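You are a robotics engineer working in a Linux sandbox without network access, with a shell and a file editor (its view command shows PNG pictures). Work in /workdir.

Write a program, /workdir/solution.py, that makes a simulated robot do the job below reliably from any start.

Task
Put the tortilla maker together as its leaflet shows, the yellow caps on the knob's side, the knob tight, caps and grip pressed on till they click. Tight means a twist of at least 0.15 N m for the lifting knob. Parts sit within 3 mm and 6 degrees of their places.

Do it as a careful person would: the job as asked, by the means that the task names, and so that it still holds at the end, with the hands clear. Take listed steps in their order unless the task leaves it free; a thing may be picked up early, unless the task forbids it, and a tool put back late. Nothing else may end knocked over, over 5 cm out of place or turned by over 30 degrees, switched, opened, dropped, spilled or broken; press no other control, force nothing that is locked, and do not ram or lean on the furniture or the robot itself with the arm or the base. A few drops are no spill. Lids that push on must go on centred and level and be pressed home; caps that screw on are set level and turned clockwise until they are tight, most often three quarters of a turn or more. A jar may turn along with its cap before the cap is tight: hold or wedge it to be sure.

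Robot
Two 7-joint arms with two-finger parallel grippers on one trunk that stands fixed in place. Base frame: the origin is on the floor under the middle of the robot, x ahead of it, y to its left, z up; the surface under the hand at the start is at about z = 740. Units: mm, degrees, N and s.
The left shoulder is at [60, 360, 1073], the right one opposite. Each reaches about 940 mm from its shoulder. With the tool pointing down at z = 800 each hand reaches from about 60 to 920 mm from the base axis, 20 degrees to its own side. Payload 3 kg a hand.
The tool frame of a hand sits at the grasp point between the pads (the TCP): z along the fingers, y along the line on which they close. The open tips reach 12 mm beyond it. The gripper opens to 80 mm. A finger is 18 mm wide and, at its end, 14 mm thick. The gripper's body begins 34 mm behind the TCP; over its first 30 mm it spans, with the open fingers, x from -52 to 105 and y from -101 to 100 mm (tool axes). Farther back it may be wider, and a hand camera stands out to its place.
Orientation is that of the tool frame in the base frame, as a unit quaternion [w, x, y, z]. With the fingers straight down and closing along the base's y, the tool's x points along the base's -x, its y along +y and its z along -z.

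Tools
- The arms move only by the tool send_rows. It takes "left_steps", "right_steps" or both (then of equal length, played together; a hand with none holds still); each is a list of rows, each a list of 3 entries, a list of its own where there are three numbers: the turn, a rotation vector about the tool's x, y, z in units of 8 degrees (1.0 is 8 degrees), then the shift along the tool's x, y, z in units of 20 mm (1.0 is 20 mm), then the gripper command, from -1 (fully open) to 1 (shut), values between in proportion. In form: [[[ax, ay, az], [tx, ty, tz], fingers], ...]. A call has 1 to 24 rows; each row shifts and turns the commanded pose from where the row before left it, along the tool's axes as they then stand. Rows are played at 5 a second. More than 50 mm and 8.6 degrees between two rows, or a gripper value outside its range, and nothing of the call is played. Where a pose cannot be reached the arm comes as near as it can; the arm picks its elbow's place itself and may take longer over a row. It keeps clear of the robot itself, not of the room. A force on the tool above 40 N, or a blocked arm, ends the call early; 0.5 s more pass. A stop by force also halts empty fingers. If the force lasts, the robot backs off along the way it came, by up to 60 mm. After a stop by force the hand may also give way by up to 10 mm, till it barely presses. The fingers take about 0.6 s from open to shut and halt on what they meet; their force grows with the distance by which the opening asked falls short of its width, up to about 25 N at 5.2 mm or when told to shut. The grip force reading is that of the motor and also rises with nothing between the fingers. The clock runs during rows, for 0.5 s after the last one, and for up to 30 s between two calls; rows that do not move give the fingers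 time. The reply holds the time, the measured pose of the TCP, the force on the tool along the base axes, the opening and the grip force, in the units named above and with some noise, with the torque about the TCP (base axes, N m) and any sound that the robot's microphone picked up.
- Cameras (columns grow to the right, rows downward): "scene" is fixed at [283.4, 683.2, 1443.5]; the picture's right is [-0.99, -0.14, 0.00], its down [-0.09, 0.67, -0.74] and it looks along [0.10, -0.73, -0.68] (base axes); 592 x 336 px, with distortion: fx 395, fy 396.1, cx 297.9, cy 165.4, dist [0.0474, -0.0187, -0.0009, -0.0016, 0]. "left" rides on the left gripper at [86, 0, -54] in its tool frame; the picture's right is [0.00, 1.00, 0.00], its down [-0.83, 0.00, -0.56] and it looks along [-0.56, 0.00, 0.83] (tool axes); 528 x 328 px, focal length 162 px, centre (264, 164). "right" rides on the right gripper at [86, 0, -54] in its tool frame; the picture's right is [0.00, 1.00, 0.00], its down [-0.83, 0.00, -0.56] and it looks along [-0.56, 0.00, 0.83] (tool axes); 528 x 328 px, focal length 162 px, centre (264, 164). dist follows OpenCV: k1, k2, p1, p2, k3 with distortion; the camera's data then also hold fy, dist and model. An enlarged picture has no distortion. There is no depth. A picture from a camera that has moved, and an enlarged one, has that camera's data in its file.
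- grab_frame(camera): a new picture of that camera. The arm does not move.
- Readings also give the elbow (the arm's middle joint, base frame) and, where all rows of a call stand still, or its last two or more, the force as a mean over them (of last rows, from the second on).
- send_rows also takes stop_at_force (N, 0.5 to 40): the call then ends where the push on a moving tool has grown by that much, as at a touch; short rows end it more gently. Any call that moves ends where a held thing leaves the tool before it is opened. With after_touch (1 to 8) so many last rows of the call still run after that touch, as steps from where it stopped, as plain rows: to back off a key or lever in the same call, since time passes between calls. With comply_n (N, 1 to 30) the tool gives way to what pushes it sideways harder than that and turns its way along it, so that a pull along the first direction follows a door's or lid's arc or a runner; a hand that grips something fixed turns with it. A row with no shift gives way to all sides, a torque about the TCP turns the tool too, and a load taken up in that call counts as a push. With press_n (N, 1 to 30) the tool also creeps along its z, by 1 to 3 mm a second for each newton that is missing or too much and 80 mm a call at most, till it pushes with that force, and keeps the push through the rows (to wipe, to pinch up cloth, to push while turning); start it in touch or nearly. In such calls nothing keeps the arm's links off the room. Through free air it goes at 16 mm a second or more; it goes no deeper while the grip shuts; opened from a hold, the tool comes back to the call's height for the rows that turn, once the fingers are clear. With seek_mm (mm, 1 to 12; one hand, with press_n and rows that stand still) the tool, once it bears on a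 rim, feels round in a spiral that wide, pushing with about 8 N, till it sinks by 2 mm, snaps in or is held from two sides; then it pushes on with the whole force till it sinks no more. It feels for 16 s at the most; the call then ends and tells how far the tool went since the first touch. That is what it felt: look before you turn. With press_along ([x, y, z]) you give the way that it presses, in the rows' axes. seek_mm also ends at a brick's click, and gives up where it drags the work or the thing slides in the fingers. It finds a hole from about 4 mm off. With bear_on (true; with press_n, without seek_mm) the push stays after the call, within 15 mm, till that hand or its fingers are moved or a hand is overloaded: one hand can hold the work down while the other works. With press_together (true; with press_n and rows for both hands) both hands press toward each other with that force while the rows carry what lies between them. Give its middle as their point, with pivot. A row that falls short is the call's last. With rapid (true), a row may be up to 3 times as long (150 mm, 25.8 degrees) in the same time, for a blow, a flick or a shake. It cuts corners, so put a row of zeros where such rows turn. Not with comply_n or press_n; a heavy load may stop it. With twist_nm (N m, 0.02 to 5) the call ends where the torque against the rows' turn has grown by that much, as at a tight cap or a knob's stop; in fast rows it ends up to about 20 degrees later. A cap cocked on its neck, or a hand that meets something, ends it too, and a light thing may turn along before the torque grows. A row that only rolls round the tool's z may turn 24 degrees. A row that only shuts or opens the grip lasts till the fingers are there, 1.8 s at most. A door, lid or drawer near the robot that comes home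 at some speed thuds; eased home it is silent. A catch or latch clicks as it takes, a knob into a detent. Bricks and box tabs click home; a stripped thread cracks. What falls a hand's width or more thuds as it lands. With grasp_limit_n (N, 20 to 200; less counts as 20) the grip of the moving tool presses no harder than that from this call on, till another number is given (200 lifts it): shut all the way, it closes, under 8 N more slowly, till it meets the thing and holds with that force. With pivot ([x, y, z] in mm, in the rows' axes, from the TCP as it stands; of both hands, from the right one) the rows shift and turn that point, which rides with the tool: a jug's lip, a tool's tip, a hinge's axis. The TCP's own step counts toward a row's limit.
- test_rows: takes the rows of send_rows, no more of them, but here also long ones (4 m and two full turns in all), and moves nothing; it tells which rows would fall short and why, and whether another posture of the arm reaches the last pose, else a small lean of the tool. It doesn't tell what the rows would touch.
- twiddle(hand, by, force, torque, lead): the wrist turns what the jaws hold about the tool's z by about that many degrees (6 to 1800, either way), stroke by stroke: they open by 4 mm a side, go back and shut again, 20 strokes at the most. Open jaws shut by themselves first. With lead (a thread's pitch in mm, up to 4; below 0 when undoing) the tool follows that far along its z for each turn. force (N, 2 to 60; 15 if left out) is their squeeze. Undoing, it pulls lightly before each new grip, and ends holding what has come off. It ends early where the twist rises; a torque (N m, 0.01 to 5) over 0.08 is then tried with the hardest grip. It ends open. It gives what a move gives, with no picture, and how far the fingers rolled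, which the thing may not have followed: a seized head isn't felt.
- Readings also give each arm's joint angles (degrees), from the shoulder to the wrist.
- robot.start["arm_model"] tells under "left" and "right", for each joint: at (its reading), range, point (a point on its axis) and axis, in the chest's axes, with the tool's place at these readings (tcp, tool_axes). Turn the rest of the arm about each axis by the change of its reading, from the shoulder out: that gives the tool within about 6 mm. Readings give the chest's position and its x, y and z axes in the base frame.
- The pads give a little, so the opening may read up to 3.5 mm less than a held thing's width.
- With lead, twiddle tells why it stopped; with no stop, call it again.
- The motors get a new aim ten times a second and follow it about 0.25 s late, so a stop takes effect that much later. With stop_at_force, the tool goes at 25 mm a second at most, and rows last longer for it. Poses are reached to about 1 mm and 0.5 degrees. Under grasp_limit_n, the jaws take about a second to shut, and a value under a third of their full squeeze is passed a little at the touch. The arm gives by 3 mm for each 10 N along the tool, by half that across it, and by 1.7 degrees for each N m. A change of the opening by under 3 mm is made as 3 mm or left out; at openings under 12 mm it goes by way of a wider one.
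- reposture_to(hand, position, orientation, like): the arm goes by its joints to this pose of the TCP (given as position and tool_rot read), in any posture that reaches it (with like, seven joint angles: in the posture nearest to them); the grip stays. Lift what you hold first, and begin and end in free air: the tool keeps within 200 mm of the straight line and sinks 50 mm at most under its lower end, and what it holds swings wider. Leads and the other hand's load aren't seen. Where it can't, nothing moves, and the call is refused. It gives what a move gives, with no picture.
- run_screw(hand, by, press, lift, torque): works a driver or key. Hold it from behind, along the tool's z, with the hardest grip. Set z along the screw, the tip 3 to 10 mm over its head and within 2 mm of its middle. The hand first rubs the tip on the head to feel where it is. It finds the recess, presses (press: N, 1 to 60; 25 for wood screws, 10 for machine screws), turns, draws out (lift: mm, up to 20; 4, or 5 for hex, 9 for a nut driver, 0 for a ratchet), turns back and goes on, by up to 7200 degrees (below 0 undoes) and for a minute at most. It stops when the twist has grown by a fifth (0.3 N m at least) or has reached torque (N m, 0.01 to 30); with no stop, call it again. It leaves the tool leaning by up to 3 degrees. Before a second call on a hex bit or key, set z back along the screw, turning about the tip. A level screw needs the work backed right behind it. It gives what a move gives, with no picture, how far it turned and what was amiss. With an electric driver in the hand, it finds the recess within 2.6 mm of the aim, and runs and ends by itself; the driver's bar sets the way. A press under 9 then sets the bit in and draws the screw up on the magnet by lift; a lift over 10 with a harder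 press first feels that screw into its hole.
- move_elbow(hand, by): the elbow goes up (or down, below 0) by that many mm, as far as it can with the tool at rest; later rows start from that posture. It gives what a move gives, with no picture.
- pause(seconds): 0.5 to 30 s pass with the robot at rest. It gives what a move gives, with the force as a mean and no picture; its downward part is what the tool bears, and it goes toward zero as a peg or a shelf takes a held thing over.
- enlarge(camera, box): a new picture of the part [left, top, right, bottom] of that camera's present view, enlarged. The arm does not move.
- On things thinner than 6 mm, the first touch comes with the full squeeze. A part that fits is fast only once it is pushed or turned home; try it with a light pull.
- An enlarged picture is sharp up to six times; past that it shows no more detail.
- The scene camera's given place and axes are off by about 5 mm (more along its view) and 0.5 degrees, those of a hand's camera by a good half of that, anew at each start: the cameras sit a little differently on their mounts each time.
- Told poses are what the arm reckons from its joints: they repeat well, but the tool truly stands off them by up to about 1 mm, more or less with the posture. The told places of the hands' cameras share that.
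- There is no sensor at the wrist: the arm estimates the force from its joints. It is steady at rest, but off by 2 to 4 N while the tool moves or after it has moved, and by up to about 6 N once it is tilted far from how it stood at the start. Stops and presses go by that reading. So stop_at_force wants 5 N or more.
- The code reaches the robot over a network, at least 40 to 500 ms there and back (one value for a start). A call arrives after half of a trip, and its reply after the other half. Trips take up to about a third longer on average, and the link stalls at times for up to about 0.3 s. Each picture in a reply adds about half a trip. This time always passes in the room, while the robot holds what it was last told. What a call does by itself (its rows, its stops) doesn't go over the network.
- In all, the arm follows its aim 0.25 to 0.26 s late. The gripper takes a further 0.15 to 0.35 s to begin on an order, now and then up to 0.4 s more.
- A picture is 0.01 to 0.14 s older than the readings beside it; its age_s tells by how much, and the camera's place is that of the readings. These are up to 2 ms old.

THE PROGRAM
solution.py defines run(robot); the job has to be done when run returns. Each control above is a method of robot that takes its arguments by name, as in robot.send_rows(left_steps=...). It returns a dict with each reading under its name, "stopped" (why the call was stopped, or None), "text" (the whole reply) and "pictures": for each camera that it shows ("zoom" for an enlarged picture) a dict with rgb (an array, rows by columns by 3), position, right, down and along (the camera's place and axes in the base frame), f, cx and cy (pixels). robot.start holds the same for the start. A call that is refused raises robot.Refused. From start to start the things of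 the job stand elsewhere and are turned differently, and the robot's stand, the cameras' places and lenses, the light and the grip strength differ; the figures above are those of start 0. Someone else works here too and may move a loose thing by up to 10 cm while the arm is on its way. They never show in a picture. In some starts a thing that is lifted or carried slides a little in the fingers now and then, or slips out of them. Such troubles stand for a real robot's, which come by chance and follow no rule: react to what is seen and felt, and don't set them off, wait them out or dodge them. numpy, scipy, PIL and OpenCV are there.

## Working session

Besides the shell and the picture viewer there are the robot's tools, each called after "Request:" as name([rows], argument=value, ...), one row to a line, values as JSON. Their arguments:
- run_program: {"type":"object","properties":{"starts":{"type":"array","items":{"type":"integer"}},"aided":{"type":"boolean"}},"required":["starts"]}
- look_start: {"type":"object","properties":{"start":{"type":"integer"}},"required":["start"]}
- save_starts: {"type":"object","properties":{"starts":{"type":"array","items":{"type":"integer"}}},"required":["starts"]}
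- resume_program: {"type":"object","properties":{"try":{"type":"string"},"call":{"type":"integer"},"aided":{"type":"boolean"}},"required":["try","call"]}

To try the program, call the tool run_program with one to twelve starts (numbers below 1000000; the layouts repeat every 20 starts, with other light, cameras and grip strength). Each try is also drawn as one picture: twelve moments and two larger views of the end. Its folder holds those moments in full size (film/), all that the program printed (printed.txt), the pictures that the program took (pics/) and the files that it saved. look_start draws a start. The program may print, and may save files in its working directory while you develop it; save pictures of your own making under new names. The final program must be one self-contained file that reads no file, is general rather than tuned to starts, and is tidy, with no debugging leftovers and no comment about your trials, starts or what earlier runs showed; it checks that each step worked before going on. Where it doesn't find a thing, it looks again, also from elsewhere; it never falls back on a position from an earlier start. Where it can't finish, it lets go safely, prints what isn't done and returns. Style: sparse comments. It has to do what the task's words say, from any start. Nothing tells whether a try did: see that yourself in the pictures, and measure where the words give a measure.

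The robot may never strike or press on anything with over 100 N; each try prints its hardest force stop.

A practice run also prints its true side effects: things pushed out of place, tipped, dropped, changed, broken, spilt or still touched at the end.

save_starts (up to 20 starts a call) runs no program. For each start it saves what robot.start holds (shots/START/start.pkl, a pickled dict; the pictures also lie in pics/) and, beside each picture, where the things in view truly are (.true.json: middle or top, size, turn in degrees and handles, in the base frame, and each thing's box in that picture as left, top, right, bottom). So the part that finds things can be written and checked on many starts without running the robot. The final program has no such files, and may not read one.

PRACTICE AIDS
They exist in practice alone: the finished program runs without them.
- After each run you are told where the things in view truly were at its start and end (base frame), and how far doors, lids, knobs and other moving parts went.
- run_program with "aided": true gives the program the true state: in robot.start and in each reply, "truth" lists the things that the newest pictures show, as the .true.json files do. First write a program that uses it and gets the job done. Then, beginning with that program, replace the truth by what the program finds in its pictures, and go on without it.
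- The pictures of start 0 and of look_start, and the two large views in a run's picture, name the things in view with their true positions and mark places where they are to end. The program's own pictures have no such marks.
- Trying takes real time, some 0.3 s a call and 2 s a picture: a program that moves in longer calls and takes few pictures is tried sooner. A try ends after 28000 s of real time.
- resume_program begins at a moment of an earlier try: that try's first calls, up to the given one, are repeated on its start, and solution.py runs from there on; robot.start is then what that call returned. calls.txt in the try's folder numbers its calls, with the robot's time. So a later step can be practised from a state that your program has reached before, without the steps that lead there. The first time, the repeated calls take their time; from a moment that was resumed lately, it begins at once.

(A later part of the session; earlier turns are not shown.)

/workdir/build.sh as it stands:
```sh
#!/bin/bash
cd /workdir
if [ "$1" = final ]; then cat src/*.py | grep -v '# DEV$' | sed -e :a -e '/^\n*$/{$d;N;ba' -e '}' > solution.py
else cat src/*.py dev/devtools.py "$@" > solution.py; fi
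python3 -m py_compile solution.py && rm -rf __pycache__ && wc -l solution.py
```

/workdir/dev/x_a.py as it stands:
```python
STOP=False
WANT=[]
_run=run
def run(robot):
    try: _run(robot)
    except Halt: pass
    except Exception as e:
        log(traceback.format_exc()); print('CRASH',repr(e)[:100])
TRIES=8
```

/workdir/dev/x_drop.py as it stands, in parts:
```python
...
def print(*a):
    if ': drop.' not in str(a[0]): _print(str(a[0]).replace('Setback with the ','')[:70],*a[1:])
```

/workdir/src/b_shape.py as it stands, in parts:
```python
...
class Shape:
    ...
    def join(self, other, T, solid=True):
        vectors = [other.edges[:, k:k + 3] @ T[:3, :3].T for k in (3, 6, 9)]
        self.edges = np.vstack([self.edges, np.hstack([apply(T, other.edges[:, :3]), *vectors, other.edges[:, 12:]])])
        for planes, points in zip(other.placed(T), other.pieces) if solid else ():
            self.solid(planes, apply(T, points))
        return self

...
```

Request:
run_program(starts=[240,241,242,243,244,245,246,247,248,249,250,251])

```text
start 240: the program ran to its end; ended at 1145 s after 898 calls; force stops 0; side effects: none; picture: runs/058_start240/film.png
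truly, at the start (base frame, mm): tortilla maker base middle [455.0, -65.0, 752.0], turned -90.0 degrees; press liner middle [485.0, -307.0, 751.0], turned 86.0 degrees; short press post middle [302.0, 307.0, 773.0], turned 173.0 degrees; short press post middle [275.0, -84.0, 773.0], turned 129.0 degrees; tall press post middle [257.0, 96.0, 785.0], turned -10.0 degrees; tall press post middle [672.0, 70.0, 785.0], turned -20.0 degrees; pressing plate middle [496.0, 143.0, 762.0], turned -90.0 degrees; press lever middle [542.0, 279.0, 751.0], turned -100.0 degrees; hinge pin middle [283.0, -242.0, 755.0], turned -4.0 degrees; hinge pin middle [323.0, -245.0, 755.0], turned -4.0 degrees; lifting knob middle [332.0, -429.0, 754.0], turned 81.0 degrees; pin cap middle [274.0, -332.0, 755.0], turned -5.0 degrees; pin cap middle [314.0, -335.0, 755.0], turned -5.0 degrees; lever grip middle [361.0, -287.0, 759.0], turned -5.0 degrees; post holder middle [330.0, 147.0, 750.0], turned -90.0 degrees; tortilla maker leaflet middle [804.0, -41.0, 873.0], turned -91.0 degrees
truly, at the end (base frame, mm): tortilla maker base middle [455.0, -64.0, 752.0], turned -90.0 degrees; press liner middle [454.0, -78.0, 771.0], turned -90.0 degrees; short press post middle [558.0, -91.0, 781.0], turned -90.0 degrees; short press post middle [558.0, -38.0, 781.0], turned -90.0 degrees; tall press post middle [352.0, -91.0, 793.0], turned 90.0 degrees; tall press post middle [352.0, -39.0, 793.0], turned -90.0 degrees; pressing plate middle [471.0, -64.0, 786.0], turned -90.0 degrees; press lever middle [470.0, -64.0, 820.0], turned -90.0 degrees; hinge pin middle [558.0, -61.0, 796.0], turned 0.0 degrees; hinge pin middle [352.0, -62.0, 820.0], turned -180.0 degrees; lifting knob middle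 [405.0, -119.0, 798.0], turned 97.0 degrees; pin cap middle [558.0, -110.0, 796.0], turned 0.0 degrees; pin cap middle [352.0, -111.0, 820.0], turned 0.0 degrees; lever grip middle [610.0, -65.0, 820.0], turned 90.0 degrees

start 241: the program ran to its end; ended at 1085 s after 931 calls; force stops 0; side effects: none; picture: runs/058_start241/film.png
truly, at the start (base frame, mm): tortilla maker base middle [703.0, -72.0, 752.0], turned -97.0 degrees; press liner middle [878.0, -352.0, 751.0], turned -105.0 degrees; short press post middle [523.0, -80.0, 773.0], turned 35.0 degrees; short press post middle [472.0, 45.0, 773.0], turned 105.0 degrees; tall press post middle [619.0, 296.0, 785.0], turned 85.0 degrees; tall press post middle [703.0, 347.0, 785.0], turned -140.0 degrees; pressing plate middle [712.0, 155.0, 762.0], turned -91.0 degrees; press lever middle [797.0, 272.0, 751.0], turned -90.0 degrees; hinge pin middle [555.0, -251.0, 755.0], turned -31.0 degrees; hinge pin middle [589.0, -273.0, 755.0], turned -31.0 degrees; lifting knob middle [546.0, -482.0, 754.0], turned -113.0 degrees; pin cap middle [506.0, -328.0, 755.0], turned -32.0 degrees; pin cap middle [540.0, -349.0, 755.0], turned -32.0 degrees; lever grip middle [603.0, -327.0, 759.0], turned -32.0 degrees; post holder middle [530.0, 147.0, 750.0], turned -90.0 degrees; pin rest middle [570.0, -306.0, 747.0], turned -122.0 degrees
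truly, at the end (base frame, mm): tortilla maker base middle [635.0, -72.0, 752.0], turned -98.0 degrees; press liner middle [634.0, -86.0, 771.0], turned -98.0 degrees; short press post middle [734.0, -112.0, 781.0], turned -98.0 degrees; short press post middle [741.0, -60.0, 781.0], turned -97.0 degrees; tall press post middle [530.0, -84.0, 793.0], turned 83.0 degrees; tall press post middle [537.0, -33.0, 793.0], turned -98.0 degrees; pressing plate middle [651.0, -75.0, 786.0], turned -98.0 degrees; press lever middle [651.0, -74.0, 820.0], turned -97.0 degrees; hinge pin middle [738.0, -83.0, 796.0], turned 173.0 degrees; hinge pin middle [534.0, -56.0, 820.0], turned -8.0 degrees; lifting knob middle [578.0, -120.0, 798.0], turned -5.0 degrees; pin cap middle [528.0, -104.0, 820.0], turned -8.0 degrees; pin cap middle [732.0, -131.0, 797.0], turned -9.0 degrees; lever grip middle [789.0, -92.0, 820.0], turned 83.0 degrees
Setback with the plate's pin: the pin slipped out of the fingers.

start 242: the program ran to its end; ended at 1067 s after 872 calls; force stops 0; side effects: none; picture: runs/058_start242/film.png
truly, at the start (base frame, mm): tortilla maker base middle [665.0, -51.0, 752.0], turned -90.0 degrees; press liner middle [768.0, -262.0, 751.0], turned -85.0 degrees; short press post middle [483.0, 287.0, 773.0], turned 69.0 degrees; short press post middle [447.0, 193.0, 773.0], turned 173.0 degrees; tall press post middle [850.0, 9.0, 785.0], turned -163.0 degrees; tall press post middle [481.0, -119.0, 785.0], turned -23.0 degrees; pressing plate middle [736.0, 154.0, 762.0], turned -97.0 degrees; press lever middle [712.0, 310.0, 751.0], turned -93.0 degrees; hinge pin middle [518.0, -257.0, 755.0], turned -2.0 degrees; hinge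 pin middle [558.0, -259.0, 755.0], turned -2.0 degrees; lifting knob middle [529.0, -454.0, 754.0], turned 5.0 degrees; pin cap middle [513.0, -347.0, 755.0], turned -3.0 degrees; pin cap middle [553.0, -349.0, 755.0], turned -3.0 degrees; lever grip middle [598.0, -299.0, 759.0], turned -2.0 degrees; pin rest middle [558.0, -297.0, 747.0], turned -93.0 degrees; post holder middle [530.0, 147.0, 750.0], turned -90.0 degrees
truly, at the end (base frame, mm): tortilla maker base middle [635.0, -54.0, 752.0], turned -90.0 degrees; press liner middle [636.0, -68.0, 771.0], turned -90.0 degrees; short press post middle [737.0, -28.0, 781.0], turned -90.0 degrees; short press post middle [738.0, -80.0, 781.0], turned -90.0 degrees; tall press post middle [532.0, -80.0, 793.0], turned 91.0 degrees; tall press post middle [532.0, -28.0, 793.0], turned 90.0 degrees; pressing plate middle [650.0, -54.0, 786.0], turned -90.0 degrees; press lever middle [650.0, -53.0, 820.0], turned -90.0 degrees; hinge pin middle [738.0, -51.0, 796.0], turned 0.0 degrees; hinge pin middle [531.0, -52.0, 820.0], turned -180.0 degrees; lifting knob middle [584.0, -109.0, 798.0], turned 97.0 degrees; pin cap middle [532.0, -100.0, 820.0], turned 0.0 degrees; pin cap middle [738.0, -99.0, 796.0], turned 0.0 degrees; lever grip middle [789.0, -53.0, 820.0], turned 90.0 degrees

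start 243: the program ran to its end; ended at 1863 s after 1501 calls; force stops 0; side effects: none; picture: runs/058_start243/film.png
truly, at the start (base frame, mm): tortilla maker base middle [429.0, -115.0, 752.0], turned -95.0 degrees; press liner middle [553.0, -341.0, 751.0], turned 90.0 degrees; short press post middle [324.0, 47.0, 777.0], turned 178.0 degrees; short press post middle [289.0, 115.0, 773.0], turned 21.0 degrees; tall press post middle [270.0, 198.0, 785.0], turned 125.0 degrees; tall press post middle [485.0, 291.0, 785.0], turned 91.0 degrees; pressing plate middle [503.0, 116.0, 762.0], turned -89.0 degrees; press lever middle [514.0, 230.0, 751.0], turned -90.0 degrees; hinge pin middle [337.0, -296.0, 755.0], turned 1.0 degrees; hinge pin middle [377.0, -296.0, 755.0], turned 1.0 degrees; lifting knob middle [273.0, -441.0, 754.0], turned 70.0 degrees; pin cap middle [336.0, -387.0, 755.0], turned 0.0 degrees; pin cap middle [376.0, -386.0, 755.0], turned 0.0 degrees; lever grip middle [418.0, -334.0, 759.0], turned 0.0 degrees; pin rest middle [379.0, -334.0, 747.0], turned -90.0 degrees; tortilla maker leaflet middle [763.0, -129.0, 873.0], turned -96.0 degrees
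truly, at the end (base frame, mm): tortilla maker base middle [428.0, -117.0, 752.0], turned -95.0 degrees; press liner middle [426.0, -130.0, 771.0], turned -94.0 degrees; short press post middle [528.0, -151.0, 781.0], turned 85.0 degrees; short press post middle [532.0, -99.0, 781.0], turned 85.0 degrees; tall press post middle [323.0, -135.0, 793.0], turned 85.0 degrees; tall press post middle [327.0, -83.0, 793.0], turned 85.0 degrees; pressing plate middle [442.0, -118.0, 786.0], turned -95.0 degrees; press lever middle [444.0, -117.0, 820.0], turned -95.0 degrees; hinge pin middle [325.0, -106.0, 820.0], turned -5.0 degrees; hinge pin middle [530.0, -122.0, 796.0], turned 176.0 degrees; lifting knob middle [372.0, -167.0, 798.0], turned -114.0 degrees; pin cap middle [526.0, -171.0, 797.0], turned 176.0 degrees; pin cap middle [321.0, -154.0, 820.0], turned 175.0 degrees; lever grip middle [583.0, -129.0, 820.0], turned 87.0 degrees; red tape gun middle [455.0, 467.0, 769.0], turned 5.0 degrees
Setback with the plate: the plate does not lie as it did.
Setback with the first cap: the fingers missed the cap.
Setback with the second cap: no way to bring the cap to its place.
Setback with the second cap: the cap does not lie as it did.
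Setback with the second cap: the fingers missed the cap.
Setback with the second cap: the cap does not lie as it did.
Setback with the second cap: the fingers missed the cap.
Setback with the second cap: the cap does not lie as it did.
Setback with the grip: the fingers missed the grip.

start 244: the program ran to its end; ended at 996 s after 820 calls; force stops 0; side effects: none; picture: runs/058_start244/film.png
truly, at the start (base frame, mm): tortilla maker base middle [537.0, -55.0, 752.0], turned -91.0 degrees; press liner middle [606.0, -282.0, 751.0], turned 0.0 degrees; short press post middle [377.0, -66.0, 773.0], turned 67.0 degrees; short press post middle [341.0, 307.0, 773.0], turned 114.0 degrees; tall press post middle [364.0, -18.0, 785.0], turned 12.0 degrees; tall press post middle [610.0, 402.0, 785.0], turned -69.0 degrees; pressing plate middle [540.0, 141.0, 762.0], turned -94.0 degrees; press lever middle [614.0, 280.0, 751.0], turned -82.0 degrees; hinge pin middle [382.0, -295.0, 755.0], turned -13.0 degrees; hinge pin middle [421.0, -304.0, 755.0], turned -13.0 degrees; lifting knob middle [613.0, -420.0, 754.0], turned 85.0 degrees; pin cap middle [359.0, -382.0, 755.0], turned -14.0 degrees; pin cap middle [398.0, -392.0, 755.0], turned -14.0 degrees; lever grip middle [451.0, -351.0, 759.0], turned -14.0 degrees; pin rest middle [413.0, -342.0, 747.0], turned -104.0 degrees; post holder middle [380.0, 147.0, 750.0], turned -90.0 degrees
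truly, at the end (base frame, mm): tortilla maker base middle [537.0, -55.0, 752.0], turned -91.0 degrees; press liner middle [537.0, -70.0, 771.0], turned -91.0 degrees; short press post middle [641.0, -31.0, 781.0], turned 89.0 degrees; short press post middle [640.0, -84.0, 781.0], turned 89.0 degrees; tall press post middle [434.0, -80.0, 793.0], turned 88.0 degrees; tall press post middle [435.0, -28.0, 793.0], turned 89.0 degrees; pressing plate middle [553.0, -56.0, 786.0], turned -92.0 degrees; press lever middle [552.0, -56.0, 820.0], turned -91.0 degrees; hinge pin middle [640.0, -55.0, 796.0], turned -3.0 degrees; hinge pin middle [435.0, -50.0, 820.0], turned 179.0 degrees; lifting knob middle [485.0, -108.0, 798.0], turned 171.0 degrees; pin cap middle [434.0, -99.0, 820.0], turned -1.0 degrees; pin cap middle [639.0, -103.0, 797.0], turned -3.0 degrees; lever grip middle [692.0, -58.0, 820.0], turned 89.0 degrees

start 245: the program ran to its end; ended at 1770 s after 1545 calls; force stops 0; side effects: none; picture: runs/058_start245/film.png
truly, at the start (base frame, mm): tortilla maker base middle [727.0, -55.0, 752.0], turned 90.0 degrees; press liner middle [755.0, -258.0, 751.0], turned 153.0 degrees; short press post middle [602.0, 132.0, 755.0], turned -98.0 degrees; short press post middle [484.0, -81.0, 773.0], turned -72.0 degrees; tall press post middle [537.0, -81.0, 785.0], turned -28.0 degrees; tall press post middle [621.0, 284.0, 785.0], turned 9.0 degrees; pressing plate middle [744.0, 137.0, 762.0], turned -87.0 degrees; press lever middle [796.0, 298.0, 751.0], turned -83.0 degrees; hinge pin middle [492.0, -253.0, 755.0], turned 12.0 degrees; hinge pin middle [531.0, -245.0, 755.0], turned 12.0 degrees; lifting knob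 middle [668.0, -405.0, 754.0], turned 125.0 degrees; pin cap middle [509.0, -342.0, 755.0], turned 12.0 degrees; pin cap middle [548.0, -333.0, 755.0], turned 12.0 degrees; lever grip middle [579.0, -274.0, 759.0], turned 12.0 degrees; post holder middle [523.0, 129.0, 750.0], turned -104.0 degrees; pin rest middle [541.0, -282.0, 747.0], turned -78.0 degrees
truly, at the end (base frame, mm): tortilla maker base middle [635.0, -50.0, 752.0], turned 94.0 degrees; press liner middle [635.0, -37.0, 771.0], turned 94.0 degrees; short press post middle [534.0, -83.0, 781.0], turned 94.0 degrees; short press post middle [530.0, -31.0, 781.0], turned -86.0 degrees; tall press post middle [739.0, -68.0, 793.0], turned -86.0 degrees; tall press post middle [736.0, -15.0, 793.0], turned -86.0 degrees; pressing plate middle [619.0, -51.0, 786.0], turned 94.0 degrees; press lever middle [619.0, -49.0, 820.0], turned 95.0 degrees; hinge pin middle [532.0, -60.0, 796.0], turned 4.0 degrees; hinge pin middle [722.0, -94.0, 802.0], turned 67.0 degrees; lifting knob middle [681.0, 8.0, 798.0], turned 23.0 degrees; pin cap middle [509.0, -342.0, 755.0], turned 12.0 degrees; pin cap middle [548.0, -333.0, 755.0], turned 12.0 degrees; lever grip middle [579.0, -274.0, 759.0], turned 12.0 degrees
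Setback with the liner: the liner slipped out of the fingers.
Setback with the lever's pin: the pin is not in its place.
Setback with the lever's pin: the pin is nowhere to be seen.
Setback with the lever's pin: no way to bring the pin to its place.
Setback with the lever's pin: the lever does not lie straight.
Setback with the lever's pin: the lever does not lie straight.
Setback with the lever's pin: the lever does not lie straight.
Setback with the lever's pin: the lever does not lie straight.
Setback with the lever's pin: the lever does not lie straight.
Setback with the lever's pin: the lever does not lie straight.
Setback with the lever's pin: the lever does not lie straight.
Setback with the lever's pin: the lever does not lie straight.
Setback with the lever's pin: the lever does not lie straight.
Not done: the lever's pin, the first cap, the second cap, the grip, straightening the lever.

start 246: the program ran to its end; ended at 1428 s after 1061 calls; force stops 0; side effects: none; picture: runs/058_start246/film.png
truly, at the start (base frame, mm): tortilla maker base middle [509.0, -61.0, 752.0], turned 89.0 degrees; press liner middle [643.0, -316.0, 751.0], turned -93.0 degrees; short press post middle [429.0, 328.0, 773.0], turned -139.0 degrees; short press post middle [500.0, 248.0, 755.0], turned 94.0 degrees; tall press post middle [374.0, 133.0, 785.0], turned -174.0 degrees; tall press post middle [630.0, 349.0, 785.0], turned -38.0 degrees; pressing plate middle [621.0, 139.0, 762.0], turned -101.0 degrees; press lever middle [608.0, 281.0, 751.0], turned -86.0 degrees; hinge pin middle [410.0, -298.0, 755.0], turned -3.0 degrees; hinge pin middle [450.0, -300.0, 755.0], turned -3.0 degrees; lifting knob middle [721.0, -453.0, 754.0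], turned 81.0 degrees; pin cap middle [404.0, -388.0, 755.0], turned -3.0 degrees; pin cap middle [444.0, -390.0, 755.0], turned -3.0 degrees; lever grip middle [489.0, -341.0, 759.0], turned -3.0 degrees; post holder middle [430.0, 147.0, 750.0], turned -90.0 degrees; pin rest middle [450.0, -339.0, 747.0], turned -93.0 degrees
truly, at the end (base frame, mm): tortilla maker base middle [507.0, -65.0, 752.0], turned 91.0 degrees; press liner middle [506.0, -51.0, 771.0], turned 91.0 degrees; short press post middle [403.0, -41.0, 781.0], turned -89.0 degrees; short press post middle [404.0, -93.0, 781.0], turned -89.0 degrees; tall press post middle [610.0, -89.0, 793.0], turned 91.0 degrees; tall press post middle [609.0, -36.0, 793.0], turned -89.0 degrees; pressing plate middle [490.0, -67.0, 786.0], turned 90.0 degrees; press lever middle [491.0, -65.0, 820.0], turned 91.0 degrees; hinge pin middle [609.0, -65.0, 820.0], turned -179.0 degrees; hinge pin middle [403.0, -69.0, 796.0], turned -179.0 degrees; lifting knob middle [556.0, -12.0, 798.0], turned 10.0 degrees; pin cap middle [608.0, -17.0, 820.0], turned -179.0 degrees; pin cap middle [403.0, -21.0, 796.0], turned -179.0 degrees; lever grip middle [351.0, -68.0, 820.0], turned -89.0 degrees
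Setback with the liner: the liner slipped out of the fingers.
Setback with the knob: something has been moved.

start 247: the program ran to its end; ended at 1378 s after 1092 calls; force stops 0; side effects: none; picture: runs/058_start247/film.png
truly, at the start (base frame, mm): tortilla maker base middle [654.0, -82.0, 752.0], turned -83.0 degrees; press liner middle [735.0, -284.0, 751.0], turned -90.0 degrees; short press post middle [476.0, -142.0, 773.0], turned 66.0 degrees; short press post middle [617.0, 383.0, 773.0], turned 30.0 degrees; tall press post middle [451.0, 72.0, 785.0], turned 145.0 degrees; pressing plate middle [708.0, 144.0, 762.0], turned 177.0 degrees; press lever middle [747.0, 294.0, 751.0], turned -94.0 degrees; hinge pin middle [497.0, -306.0, 755.0], turned 17.0 degrees; hinge pin middle [536.0, -294.0, 755.0], turned 17.0 degrees; lifting knob middle [802.0, -403.0, 754.0], turned 39.0 degrees; pin cap middle [523.0, -393.0, 755.0], turned 17.0 degrees; pin cap middle [561.0, -381.0, 755.0], turned 17.0 degrees; lever grip middle [586.0, -319.0, 759.0], turned 17.0 degrees; post holder middle [530.0, 147.0, 750.0], turned -90.0 degrees; pin rest middle [549.0, -331.0, 747.0], turned -73.0 degrees; red tape gun middle [656.0, 517.0, 769.0], turned 5.0 degrees
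truly, at the end (base frame, mm): tortilla maker base middle [635.0, -86.0, 752.0], turned -82.0 degrees; press liner middle [638.0, -99.0, 771.0], turned -82.0 degrees; short press post middle [734.0, -46.0, 781.0], turned 98.0 degrees; short press post middle [741.0, -98.0, 781.0], turned -82.0 degrees; tall press post middle [537.0, -127.0, 793.0], turned -82.0 degrees; tall press post middle [530.0, -75.0, 793.0], turned -82.0 degrees; pressing plate middle [651.0, -85.0, 786.0], turned -82.0 degrees; press lever middle [651.0, -84.0, 820.0], turned -82.0 degrees; hinge pin middle [737.0, -69.0, 797.0], turned -170.0 degrees; hinge pin middle [533.0, -98.0, 820.0], turned 8.0 degrees; lifting knob middle [593.0, -148.0, 798.0], turned -81.0 degrees; pin cap middle [540.0, -146.0, 820.0], turned 8.0 degrees; pin cap middle [744.0, -118.0, 797.0], turned 5.0 degrees; lever grip middle [789.0, -65.0, 820.0], turned 98.0 degrees
truly, parts that move: brown carton right bottom flap turns from 90 (shut) to 0 (open) degrees: -0 at the start, -0 to -0 on the way, -0 at the end; brown carton right top flap turns from 90 (shut) to 0 (open) degrees: -0 at the start, -0 to -0 on the way, -0 at the end
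Setback with the plate: the plate slipped out of the fingers.
Setback with the grip: the grip slipped out of the fingers.
Setback with the grip: a place is out of the left arm's reach.
Setback with the grip: the grip slipped out of the fingers.

start 248: the program ran to its end; ended at 1151 s after 1017 calls; force stops 1, the hardest at 40 N; side effects: none; picture: runs/058_start248/film.png
truly, at the start (base frame, mm): tortilla maker base middle [746.0, -76.0, 752.0], turned -89.0 degrees; press liner middle [813.0, -342.0, 751.0], turned -90.0 degrees; short press post middle [560.0, -176.0, 773.0], turned 171.0 degrees; short press post middle [822.0, 328.0, 773.0], turned -142.0 degrees; tall press post middle [596.0, 301.0, 785.0], turned -58.0 degrees; tall press post middle [684.0, 141.0, 758.0], turned 3.0 degrees; pressing plate middle [832.0, 118.0, 762.0], turned -87.0 degrees; press lever middle [851.0, 273.0, 751.0], turned -91.0 degrees; hinge pin middle [624.0, -313.0, 755.0], turned 1.0 degrees; hinge pin middle [664.0, -312.0, 755.0], turned 1.0 degrees; lifting knob middle [922.0, -359.0, 754.0], turned 117.0 degrees; pin cap middle [624.0, -403.0, 755.0], turned 1.0 degrees; pin cap middle [664.0, -403.0, 755.0], turned 1.0 degrees; lever grip middle [705.0, -350.0, 759.0], turned 1.0 degrees; post holder middle [612.0, 134.0, 750.0], turned -98.0 degrees; pin rest middle [666.0, -351.0, 747.0], turned -89.0 degrees
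truly, at the end (base frame, mm): tortilla maker base middle [656.0, -76.0, 752.0], turned -90.0 degrees; press liner middle [656.0, -90.0, 771.0], turned -90.0 degrees; short press post middle [758.0, -102.0, 781.0], turned -90.0 degrees; short press post middle [758.0, -49.0, 781.0], turned 90.0 degrees; tall press post middle [553.0, -50.0, 793.0], turned -90.0 degrees; tall press post middle [553.0, -102.0, 793.0], turned 90.0 degrees; pressing plate middle [670.0, -76.0, 786.0], turned -90.0 degrees; press lever middle [671.0, -76.0, 820.0], turned -90.0 degrees; hinge pin middle [552.0, -73.0, 820.0], turned -180.0 degrees; hinge pin middle [758.0, -73.0, 797.0], turned -2.0 degrees; lifting knob middle [604.0, -131.0, 798.0], turned -173.0 degrees; pin cap middle [758.0, -121.0, 797.0], turned -2.0 degrees; pin cap middle [553.0, -122.0, 820.0], turned 0.0 degrees; lever grip middle [811.0, -75.0, 820.0], turned 90.0 degrees
Setback with the liner: the liner does not go down into its place.
Setback with the knob: something has been moved.

start 249: the program ran to its end; ended at 1615 s after 1498 calls; force stops 0; side effects: none; picture: runs/058_start249/film.png
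truly, at the start (base frame, mm): tortilla maker base middle [751.0, -105.0, 752.0], turned -90.0 degrees; press liner middle [786.0, -290.0, 751.0], turned -175.0 degrees; short press post middle [534.0, -165.0, 773.0], turned -10.0 degrees; short press post middle [590.0, -132.0, 773.0], turned 142.0 degrees; tall press post middle [528.0, 38.0, 785.0], turned 155.0 degrees; tall press post middle [647.0, 328.0, 785.0], turned -77.0 degrees; pressing plate middle [764.0, 117.0, 762.0], turned -93.0 degrees; press lever middle [751.0, 235.0, 751.0], turned -89.0 degrees; hinge pin middle [539.0, -319.0, 755.0], turned 13.0 degrees; hinge pin middle [578.0, -310.0, 755.0], turned 13.0 degrees; lifting knob middle [833.0, -429.0, 754.0], turned 74.0 degrees; pin cap middle [558.0, -407.0, 755.0], turned 12.0 degrees; pin cap middle [597.0, -399.0, 755.0], turned 12.0 degrees; lever grip middle [627.0, -339.0, 759.0], turned 13.0 degrees; post holder middle [580.0, 97.0, 750.0], turned -90.0 degrees; pin rest middle [588.0, -347.0, 747.0], turned -78.0 degrees
truly, at the end (base frame, mm): tortilla maker base middle [597.0, -113.0, 752.0], turned -95.0 degrees; press liner middle [597.0, -126.0, 771.0], turned -95.0 degrees; short press post middle [702.0, -96.0, 781.0], turned -95.0 degrees; short press post middle [697.0, -148.0, 781.0], turned -95.0 degrees; tall press post middle [496.0, -78.0, 793.0], turned 85.0 degrees; tall press post middle [492.0, -130.0, 793.0], turned -94.0 degrees; pressing plate middle [613.0, -114.0, 786.0], turned -96.0 degrees; press lever middle [612.0, -115.0, 820.0], turned -95.0 degrees; hinge pin middle [700.0, -120.0, 796.0], turned 175.0 degrees; hinge pin middle [494.0, -102.0, 820.0], turned 175.0 degrees; lifting knob middle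 [542.0, -162.0, 798.0], turned -75.0 degrees; pin cap middle [490.0, -150.0, 820.0], turned 174.0 degrees; pin cap middle [696.0, -168.0, 796.0], turned -6.0 degrees; lever grip middle [751.0, -127.0, 820.0], turned 85.0 degrees
truly, parts that move: brown carton right bottom flap turns from 90 (shut) to 0 (open) degrees: -0 at the start, -0 to -0 on the way, -0 at the end
Setback with the liner: the liner is not in its place.
Setback with the plate's pin: the pin is not in its place.
Setback with the plate's pin: the pin is not in its place.
Setback with the plate's pin: the pin is not in its place.
Setback with the plate's pin: the pin is not in its place.
Setback with the plate's pin: the fingers missed the pin.
Setback with the plate's pin: the pin is not in its place.
Setback with the grip: the grip slipped out of the fingers.
Setback with the grip: no way to bring the grip to its place.

start 250: the program ran to its end; ended at 1059 s after 898 calls; force stops 0; side effects: none; picture: runs/058_start250/film.png
truly, at the start (base frame, mm): tortilla maker base middle [530.0, -171.0, 752.0], turned -94.0 degrees; press liner middle [620.0, -393.0, 751.0], turned 101.0 degrees; short press post middle [323.0, 11.0, 773.0], turned 37.0 degrees; short press post middle [322.0, 80.0, 773.0], turned 176.0 degrees; tall press post middle [328.0, -145.0, 785.0], turned -91.0 degrees; tall press post middle [347.0, -98.0, 785.0], turned -8.0 degrees; pressing plate middle [571.0, 45.0, 762.0], turned -81.0 degrees; press lever middle [574.0, 209.0, 751.0], turned -87.0 degrees; hinge pin middle [407.0, -352.0, 755.0], turned -1.0 degrees; hinge pin middle [447.0, -353.0, 755.0], turned -1.0 degrees; lifting knob middle [410.0, -549.0, 754.0], turned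 168.0 degrees; pin cap middle [403.0, -443.0, 755.0], turned -2.0 degrees; pin cap middle [443.0, -444.0, 755.0], turned -2.0 degrees; lever grip middle [487.0, -393.0, 759.0], turned -2.0 degrees; post holder middle [380.0, 47.0, 750.0], turned -90.0 degrees; pin rest middle [448.0, -392.0, 747.0], turned -92.0 degrees
truly, at the end (base frame, mm): tortilla maker base middle [530.0, -170.0, 752.0], turned -94.0 degrees; press liner middle [528.0, -183.0, 771.0], turned -94.0 degrees; short press post middle [631.0, -203.0, 781.0], turned -94.0 degrees; short press post middle [634.0, -151.0, 781.0], turned 86.0 degrees; tall press post middle [429.0, -137.0, 793.0], turned -94.0 degrees; tall press post middle [425.0, -189.0, 793.0], turned -94.0 degrees; pressing plate middle [545.0, -172.0, 786.0], turned -94.0 degrees; press lever middle [546.0, -171.0, 820.0], turned -94.0 degrees; hinge pin middle [633.0, -175.0, 797.0], turned 178.0 degrees; hinge pin middle [427.0, -160.0, 820.0], turned 176.0 degrees; lifting knob middle [475.0, -222.0, 798.0], turned -87.0 degrees; pin cap middle [424.0, -209.0, 820.0], turned -4.0 degrees; pin cap middle [629.0, -223.0, 797.0], turned -6.0 degrees; lever grip middle [685.0, -180.0, 820.0], turned 86.0 degrees; red tape gun middle [505.0, 417.0, 769.0], turned 5.0 degrees
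truly, parts that move: brown carton right wall turns from 90 (shut) to 0 (open) degrees: 2 at the start, 2 to 2 on the way, 2 at the end; brown carton right bottom flap turns from 90 (shut) to 0 (open) degrees: -0 at the start, -0 to -0 on the way, -0 at the end

start 251: the program ran to its end; ended at 1203 s after 854 calls; force stops 0; side effects: none; picture: runs/058_start251/film.png
truly, at the start (base frame, mm): tortilla maker base middle [550.0, -62.0, 752.0], turned -91.0 degrees; press liner middle [642.0, -289.0, 751.0], turned -91.0 degrees; short press post middle [385.0, -214.0, 773.0], turned 25.0 degrees; short press post middle [389.0, -147.0, 773.0], turned 30.0 degrees; tall press post middle [368.0, 217.0, 785.0], turned -119.0 degrees; tall press post middle [388.0, 302.0, 785.0], turned -149.0 degrees; pressing plate middle [634.0, 138.0, 762.0], turned -91.0 degrees; press lever middle [665.0, 275.0, 751.0], turned -79.0 degrees; hinge pin middle [435.0, -300.0, 755.0], turned 0.0 degrees; hinge pin middle [475.0, -301.0, 755.0], turned 0.0 degrees; lifting knob middle [371.0, -386.0, 754.0], turned -142.0 degrees; pin cap middle [433.0, -391.0, 755.0], turned -1.0 degrees; pin cap middle [473.0, -391.0, 755.0], turned -1.0 degrees; lever grip middle [516.0, -340.0, 759.0], turned -1.0 degrees; post holder middle [430.0, 147.0, 750.0], turned -90.0 degrees; pin rest middle [477.0, -339.0, 747.0], turned -91.0 degrees
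truly, at the end (base frame, mm): tortilla maker base middle [550.0, -63.0, 752.0], turned -91.0 degrees; press liner middle [549.0, -76.0, 771.0], turned -91.0 degrees; short press post middle [653.0, -39.0, 781.0], turned 89.0 degrees; short press post middle [652.0, -91.0, 781.0], turned 89.0 degrees; tall press post middle [446.0, -87.0, 793.0], turned 89.0 degrees; tall press post middle [447.0, -35.0, 793.0], turned 89.0 degrees; pressing plate middle [565.0, -63.0, 786.0], turned -91.0 degrees; press lever middle [565.0, -63.0, 820.0], turned -91.0 degrees; hinge pin middle [652.0, -62.0, 796.0], turned -1.0 degrees; hinge pin middle [447.0, -58.0, 820.0], turned 179.0 degrees; lifting knob middle [498.0, -117.0, 798.0], turned -39.0 degrees; pin cap middle [446.0, -107.0, 820.0], turned -1.0 degrees; pin cap middle [652.0, -111.0, 796.0], turned -1.0 degrees; lever grip middle [705.0, -66.0, 820.0], turned 89.0 degrees
```

```bash
cd /workdir && cat runs/058_start245/printed.txt | head -5; python3 - <<'E'
L=[l.split() for l in open('/workdir/runs/058_start245/calls.txt')]
s=''.join({'enlarge':'e','send_rows':'s','reposture_to':'R'}.get(l[3],'?') for l in L if len(l)>3)
import re
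print([m.start() for m in re.finditer(r'(?:s*R+s+eeee){4}',s)])
for i in range(700,960,65): print(i,s[i:i+65])
E
ls runs/058_start245/pics | grep png | wc -l; ls runs/058_start245/pics | grep png | sort -n | tail -2; tail -3 runs/058_start245/calls.txt
```

```text
Setback with the liner: the liner slipped out of the fingers.
Setback with the lever's pin: the pin is not in its place.
Setback with the lever's pin: the pin is nowhere to be seen.
Setback with the lever's pin: no way to bring the pin to its place.
Setback with the lever's pin: the lever does not lie straight.
[14, 38, 101, 131, 893, 920, 965, 992, 1024, 1056, 1086, 1113, 1143, 1170, 1200, 1227, 1257, 1284, 1314, 1341, 1371, 1398, 1428, 1455, 1485, 1512]
700 esssssessRsseeesseeessssssssssssssseeRseeRsssssssssssRseeRsRseess
765 sssesRsseeesseeesseeesseseseseseseseseseseseseseseseseseseseseses
830 eseseseseseseseseseeseesesesesesesesesesesesesesesesesesesssseess
895 RRseeeeRseeeeRseeeeRseeeeRRseeeeRseeeeRseeeeRseeeeRRseesRssssssss
670
1603_zoom.png
1604_zoom.png
1543 1765.8 s send_rows
1544 1766.7 s send_rows
1545 1770.2 s reposture_to
```

```bash
cd /workdir && cat > dev/callpics.py <<'E'
import sys,cv2,numpy as np,glob
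run=sys.argv[1]; ims=[]
L=[l.split() for l in open(f'/workdir/runs/{run}/calls.txt')]
calls=[int(l[0]) for l in L if len(l)>3 and l[3]=='enlarge']
fs=sorted(glob.glob(f'/workdir/runs/{run}/pics/*_zoom.png'),key=lambda f:int(f.split('/')[-1].split('_')[0]))
for n in sys.argv[2:]:
    k=int(np.argmin(np.abs(np.array(calls)-int(n))))
    im=cv2.resize(cv2.imread(fs[k]),(396,246)); cv2.putText(im,f'{calls[k]}/'+fs[k].split('/')[-1][:-9],(5,20),0,.6,(0,0,255),2); ims.append(im)
while len(ims)%4: ims.append(np.zeros_like(ims[0]))
cv2.imwrite('/workdir/view/out.png',np.vstack([np.hstack(ims[i:i+4]) for i in range(0,len(ims),4)]))
E
python3 dev/callpics.py 058_start245 757 783 784 785 801 821 841 851 871 888 892 893
```

```text
(no output)
```

View /workdir/view/out.png

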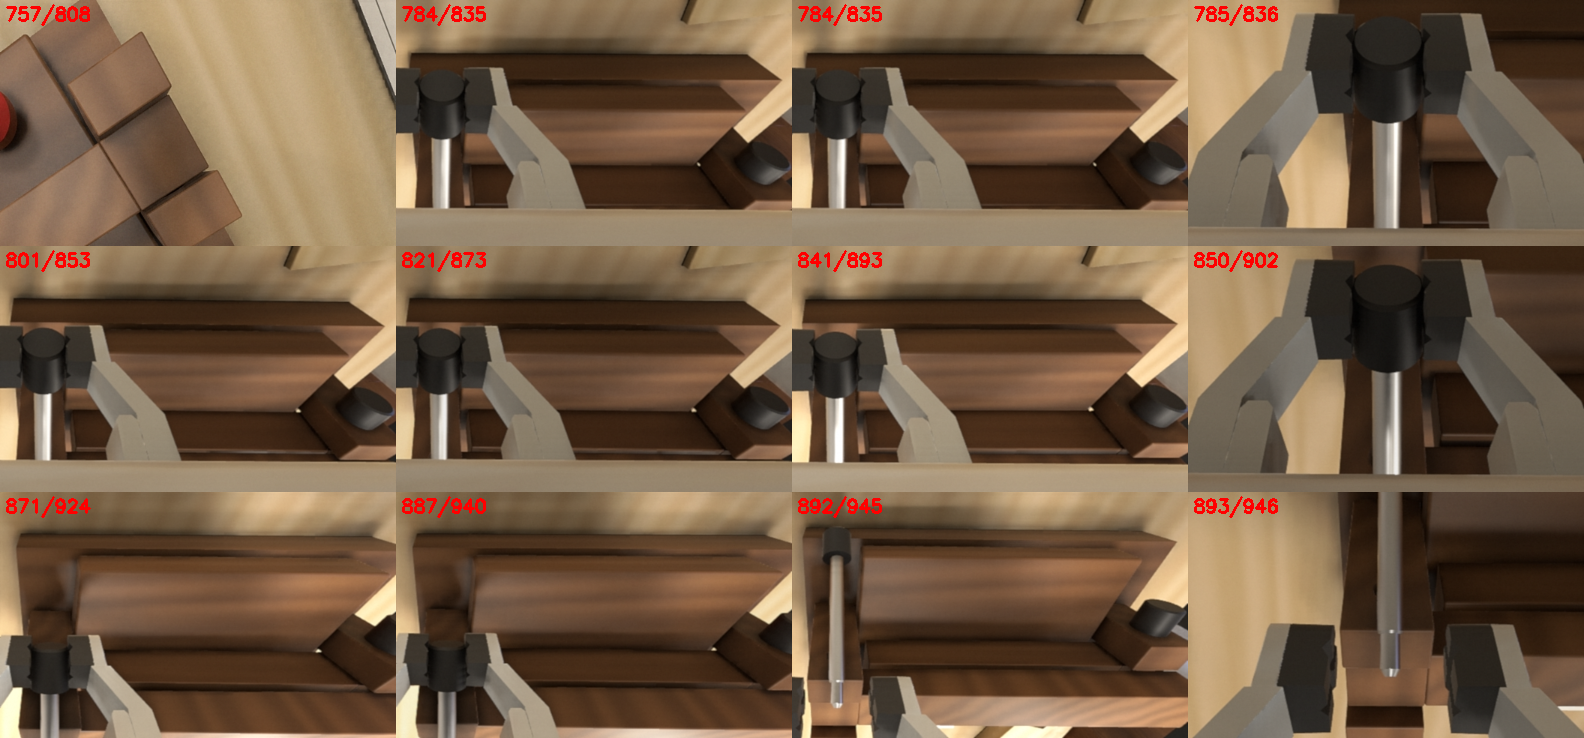

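```bash
cd /workdir && cat dev/pins.py; for r in 048 049; do python3 dev/pins.py $r | cut -c1-170; done; sed -n 1,85p src/e_kin.py | grep -n "range\|limit\|lo\b" | head
```

```text
import re,glob,sys,numpy as np
num=lambda s:[float(x) for x in re.findall(r'-?\d+\.?\d*(?:e-?\d+)?',s)]
out=[]
for d in sorted(sum((glob.glob(f'runs/{r}_*') for r in sys.argv[1:]),[])):
    cur=None; cp=None
    for l in open(d+'/log.txt'):
        if m:=re.search(r'CHECKPOINT (\d+)',l): cp=m.group(1)
        if m:=re.search(r'take pin (\w+) \[.*?\] [\d.]+ (\[.*\])',l):
            r=num(m.group(2)); cur=dict(run=d[5:8]+'_'+d[14:],cp=cp,arm=m.group(1)[0],pitch=round((180-abs(r[1]))*np.sign(r[1])),al=[],c=[],n=0,res='?'); out.append(cur)
        if cur and (m:=re.search(r'align pin daim \[.*?\] ([\d.]+)',l)): cur['al'].append(float(m.group(1)))
        if cur and (m:=re.search(r'feed (\S+) (\d+) head (\[.*?\])',l)):
            cur['n']+=1; h=num(m.group(3))
            if m.group(2)=='1' and h[0]>-200 and cur['last'][1]=='0': cur['c'].append(round(cur['last'][0]))
            cur['last']=(h[0],m.group(2))
        if cur and 'check pin' in l: cur['res']='ok'
        if cur and 'FAILED' in l and cp in('9','13'): cur['res']=l.split("('")[1][4:24]; cur=None
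        if cur and 'CHECKPOINT' in l: cur=None
from collections import defaultdict
g=defaultdict(list)
for c in out:
    if c['al'] and c['n']: g[c['cp'],c['pitch']].append(c)
for k in sorted(g):
    print(k,' '.join(f"{c['run'][2:]}{c['arm']}:{c['n']}{str(c['c']).replace(' ','') if c['c'] else ''}{'' if c['res']=='ok' else '!'}" for c in g[k]))
('13', 0) 8_216l:16 8_217l:20[-14] 8_219l:18[-48]
('13', 10) 8_210r:16
('9', 0) 8_210l:17 8_216l:17 8_217l:16 8_219l:30[-74,-50]
('13', -10) 9_223l:15
('13', 0) 9_221l:16 9_224l:16 9_225r:16 9_226r:16 9_227l:22[-70,-17] 9_228r:16 9_230l:16 9_231l:17
('13', 10) 9_220l:17 9_229l:16
('9', 0) 9_221l:15 9_222l:16 9_223l:20[-73] 9_224l:16 9_225r:16 9_226r:16 9_227l:17 9_228r:16 9_229l:45[-50,-22] 9_230l:16 9_231l:26[-50,-20]
('9', 10) 9_220l:15
27:        self.low, self.high = np.array(model["range"]).T
76:        rolls, best = np.arange(self.low[6], self.high[6], 2.0), (None, np.inf)
77:        for _ in range(passes):
```

```bash
cd /workdir && for d in runs/04[1-9]*; do [ -f $d/log.txt ] && awk -v d=${d:5} '/CHECKPOINT [0-9]/{cp=$NF} /blind/{b[cp]=1} / feed /{n[cp]++} END{for(k in b) printf "%s:%s:%d ",d,k,n[k]}' $d/log.txt; done; echo; sed -n 20,85p src/e_kin.py; ./build.sh dev/x_a.py
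```

```text
041_start103:13:205 041_start118:9:16 041_start118:13:16 042_start105:13:18 042_start123:13:340 043_start123:13:28 044_start138:13:16 044_start143:13:16 048_start217:13:20 049_start223:13:15 


class Chain:
    """Forward and inverse kinematics of one arm."""

    def __init__(self, model, chest):
        self.zero = np.array(model["at"])
        self.low, self.high = np.array(model["range"]).T
        self.points = apply(chest, model["point"])
        self.axes = unit(np.array(model["axis"]) @ chest[:3, :3].T)
        self.tool = chest @ frame(model["tcp"], model["tool_axes"])
        self.shoulder = self.points[0]

    def forward(self, q):
        """The tool's pose, the elbow and the wrist."""
        T, joints = np.eye(4), []
        for point, axis, a in zip(self.points, self.axes, q - self.zero):
            joints.append(apply(T, point))
            step = turn(axis, a)
            step[:3, 3] = point - step[:3, :3] @ point
            T = T @ step
        return T @ self.tool, joints[3], joints[4]

    def postures(self, T, rolls):
        """Joint angles that reach T with the last joint at each of the rolls, and how awkward each is."""
        P, A = self.points, self.axes
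        S, W = self.shoulder, P[4]
        if np.linalg.norm(T[:3, 3] - 207 * T[:3, 2] - S) > 810:
            return np.zeros((0, 7)), np.zeros(0)
        G = T @ inv(self.tool)
        t7, b1, b2 = (g.ravel() for g in np.meshgrid(np.radians(rolls - self.zero[6]), (1, -1), (1, -1)))
        seen = spin(apply(inv(G), S) - P[6], A[6], t7) + P[6] - W
        u, v = W - P[3], S - P[3]
        cosine = (u @ u + v @ v - np.sum(seen ** 2, 1)) / (2 * np.linalg.norm(u) * np.linalg.norm(v))
        folded = spin_angle(A[3], u, v)
        t4 = folded - np.sign(folded) * np.arccos(np.where(np.abs(cosine) > 1, np.nan, cosine))
        t6, t5 = two_spins(A[5], A[4], seen, spin(v, A[3], -t4) - u, b1)
        keep = np.isfinite(t5)
        t4, t5, t6, t7, b2 = (a[keep] for a in (t4, t5, t6, t7, b2))
        upper = np.array([A[2], A[3], -v])[:, None]
        for axis, t in zip(A[3:], (t4, t5, t6, t7)):
            upper = spin(upper, axis, -t)
        upper = upper @ G[:3, :3].T
        t2, t1 = two_spins(A[1], A[0], A[2], upper[0], b2)
        t3 = spin_angle(A[2], A[3], spin(spin(upper[1], A[0], -t1), A[1], -t2))
        q = np.degrees(np.stack([t1, t2, t3, t4, t5, t6, t7], 1)) + self.zero
        q[:, :6] = (q[:, :6] + 180) % 360 - 180
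        spare = np.minimum(q - self.low, self.high - q) * (1, 1, 1, 2, 1, 1, 0.7)
        spare[:, 3] = np.minimum(spare[:, 3], q[:, 3] - 28)
        swivel, rise = upper[1:, :, 2]
        cost = np.sum(np.clip(1 - spare / 25, 0, None) ** 2, 1) * 4 + (q[:, 2] / 40) ** 2 + (q[:, 4] / 70) ** 4 + 8 * swivel ** 2
        good = (spare.min(1) > 6) & (rise > -50) & (np.abs(q[:, 2]) < 105) & (np.abs(swivel) < 0.75)
        return q[good], cost[good]

    def solve(self, T, near=None, passes=2):
        """The easiest posture for T, or the one closest to near, and how awkward it is."""
        rolls, best = np.arange(self.low[6], self.high[6], 2.0), (None, np.inf)
        for _ in range(passes):
            q, cost = self.postures(T, rolls)
            if not len(q):
                break
            k = np.argmin(cost if near is None else cost + np.sum(((q - near) / 30) ** 2, 1))
            best, rolls = (q[k], cost[k]), q[k, 6] + np.linspace(-2, 2, 81)
        return best


2497 solution.py
```

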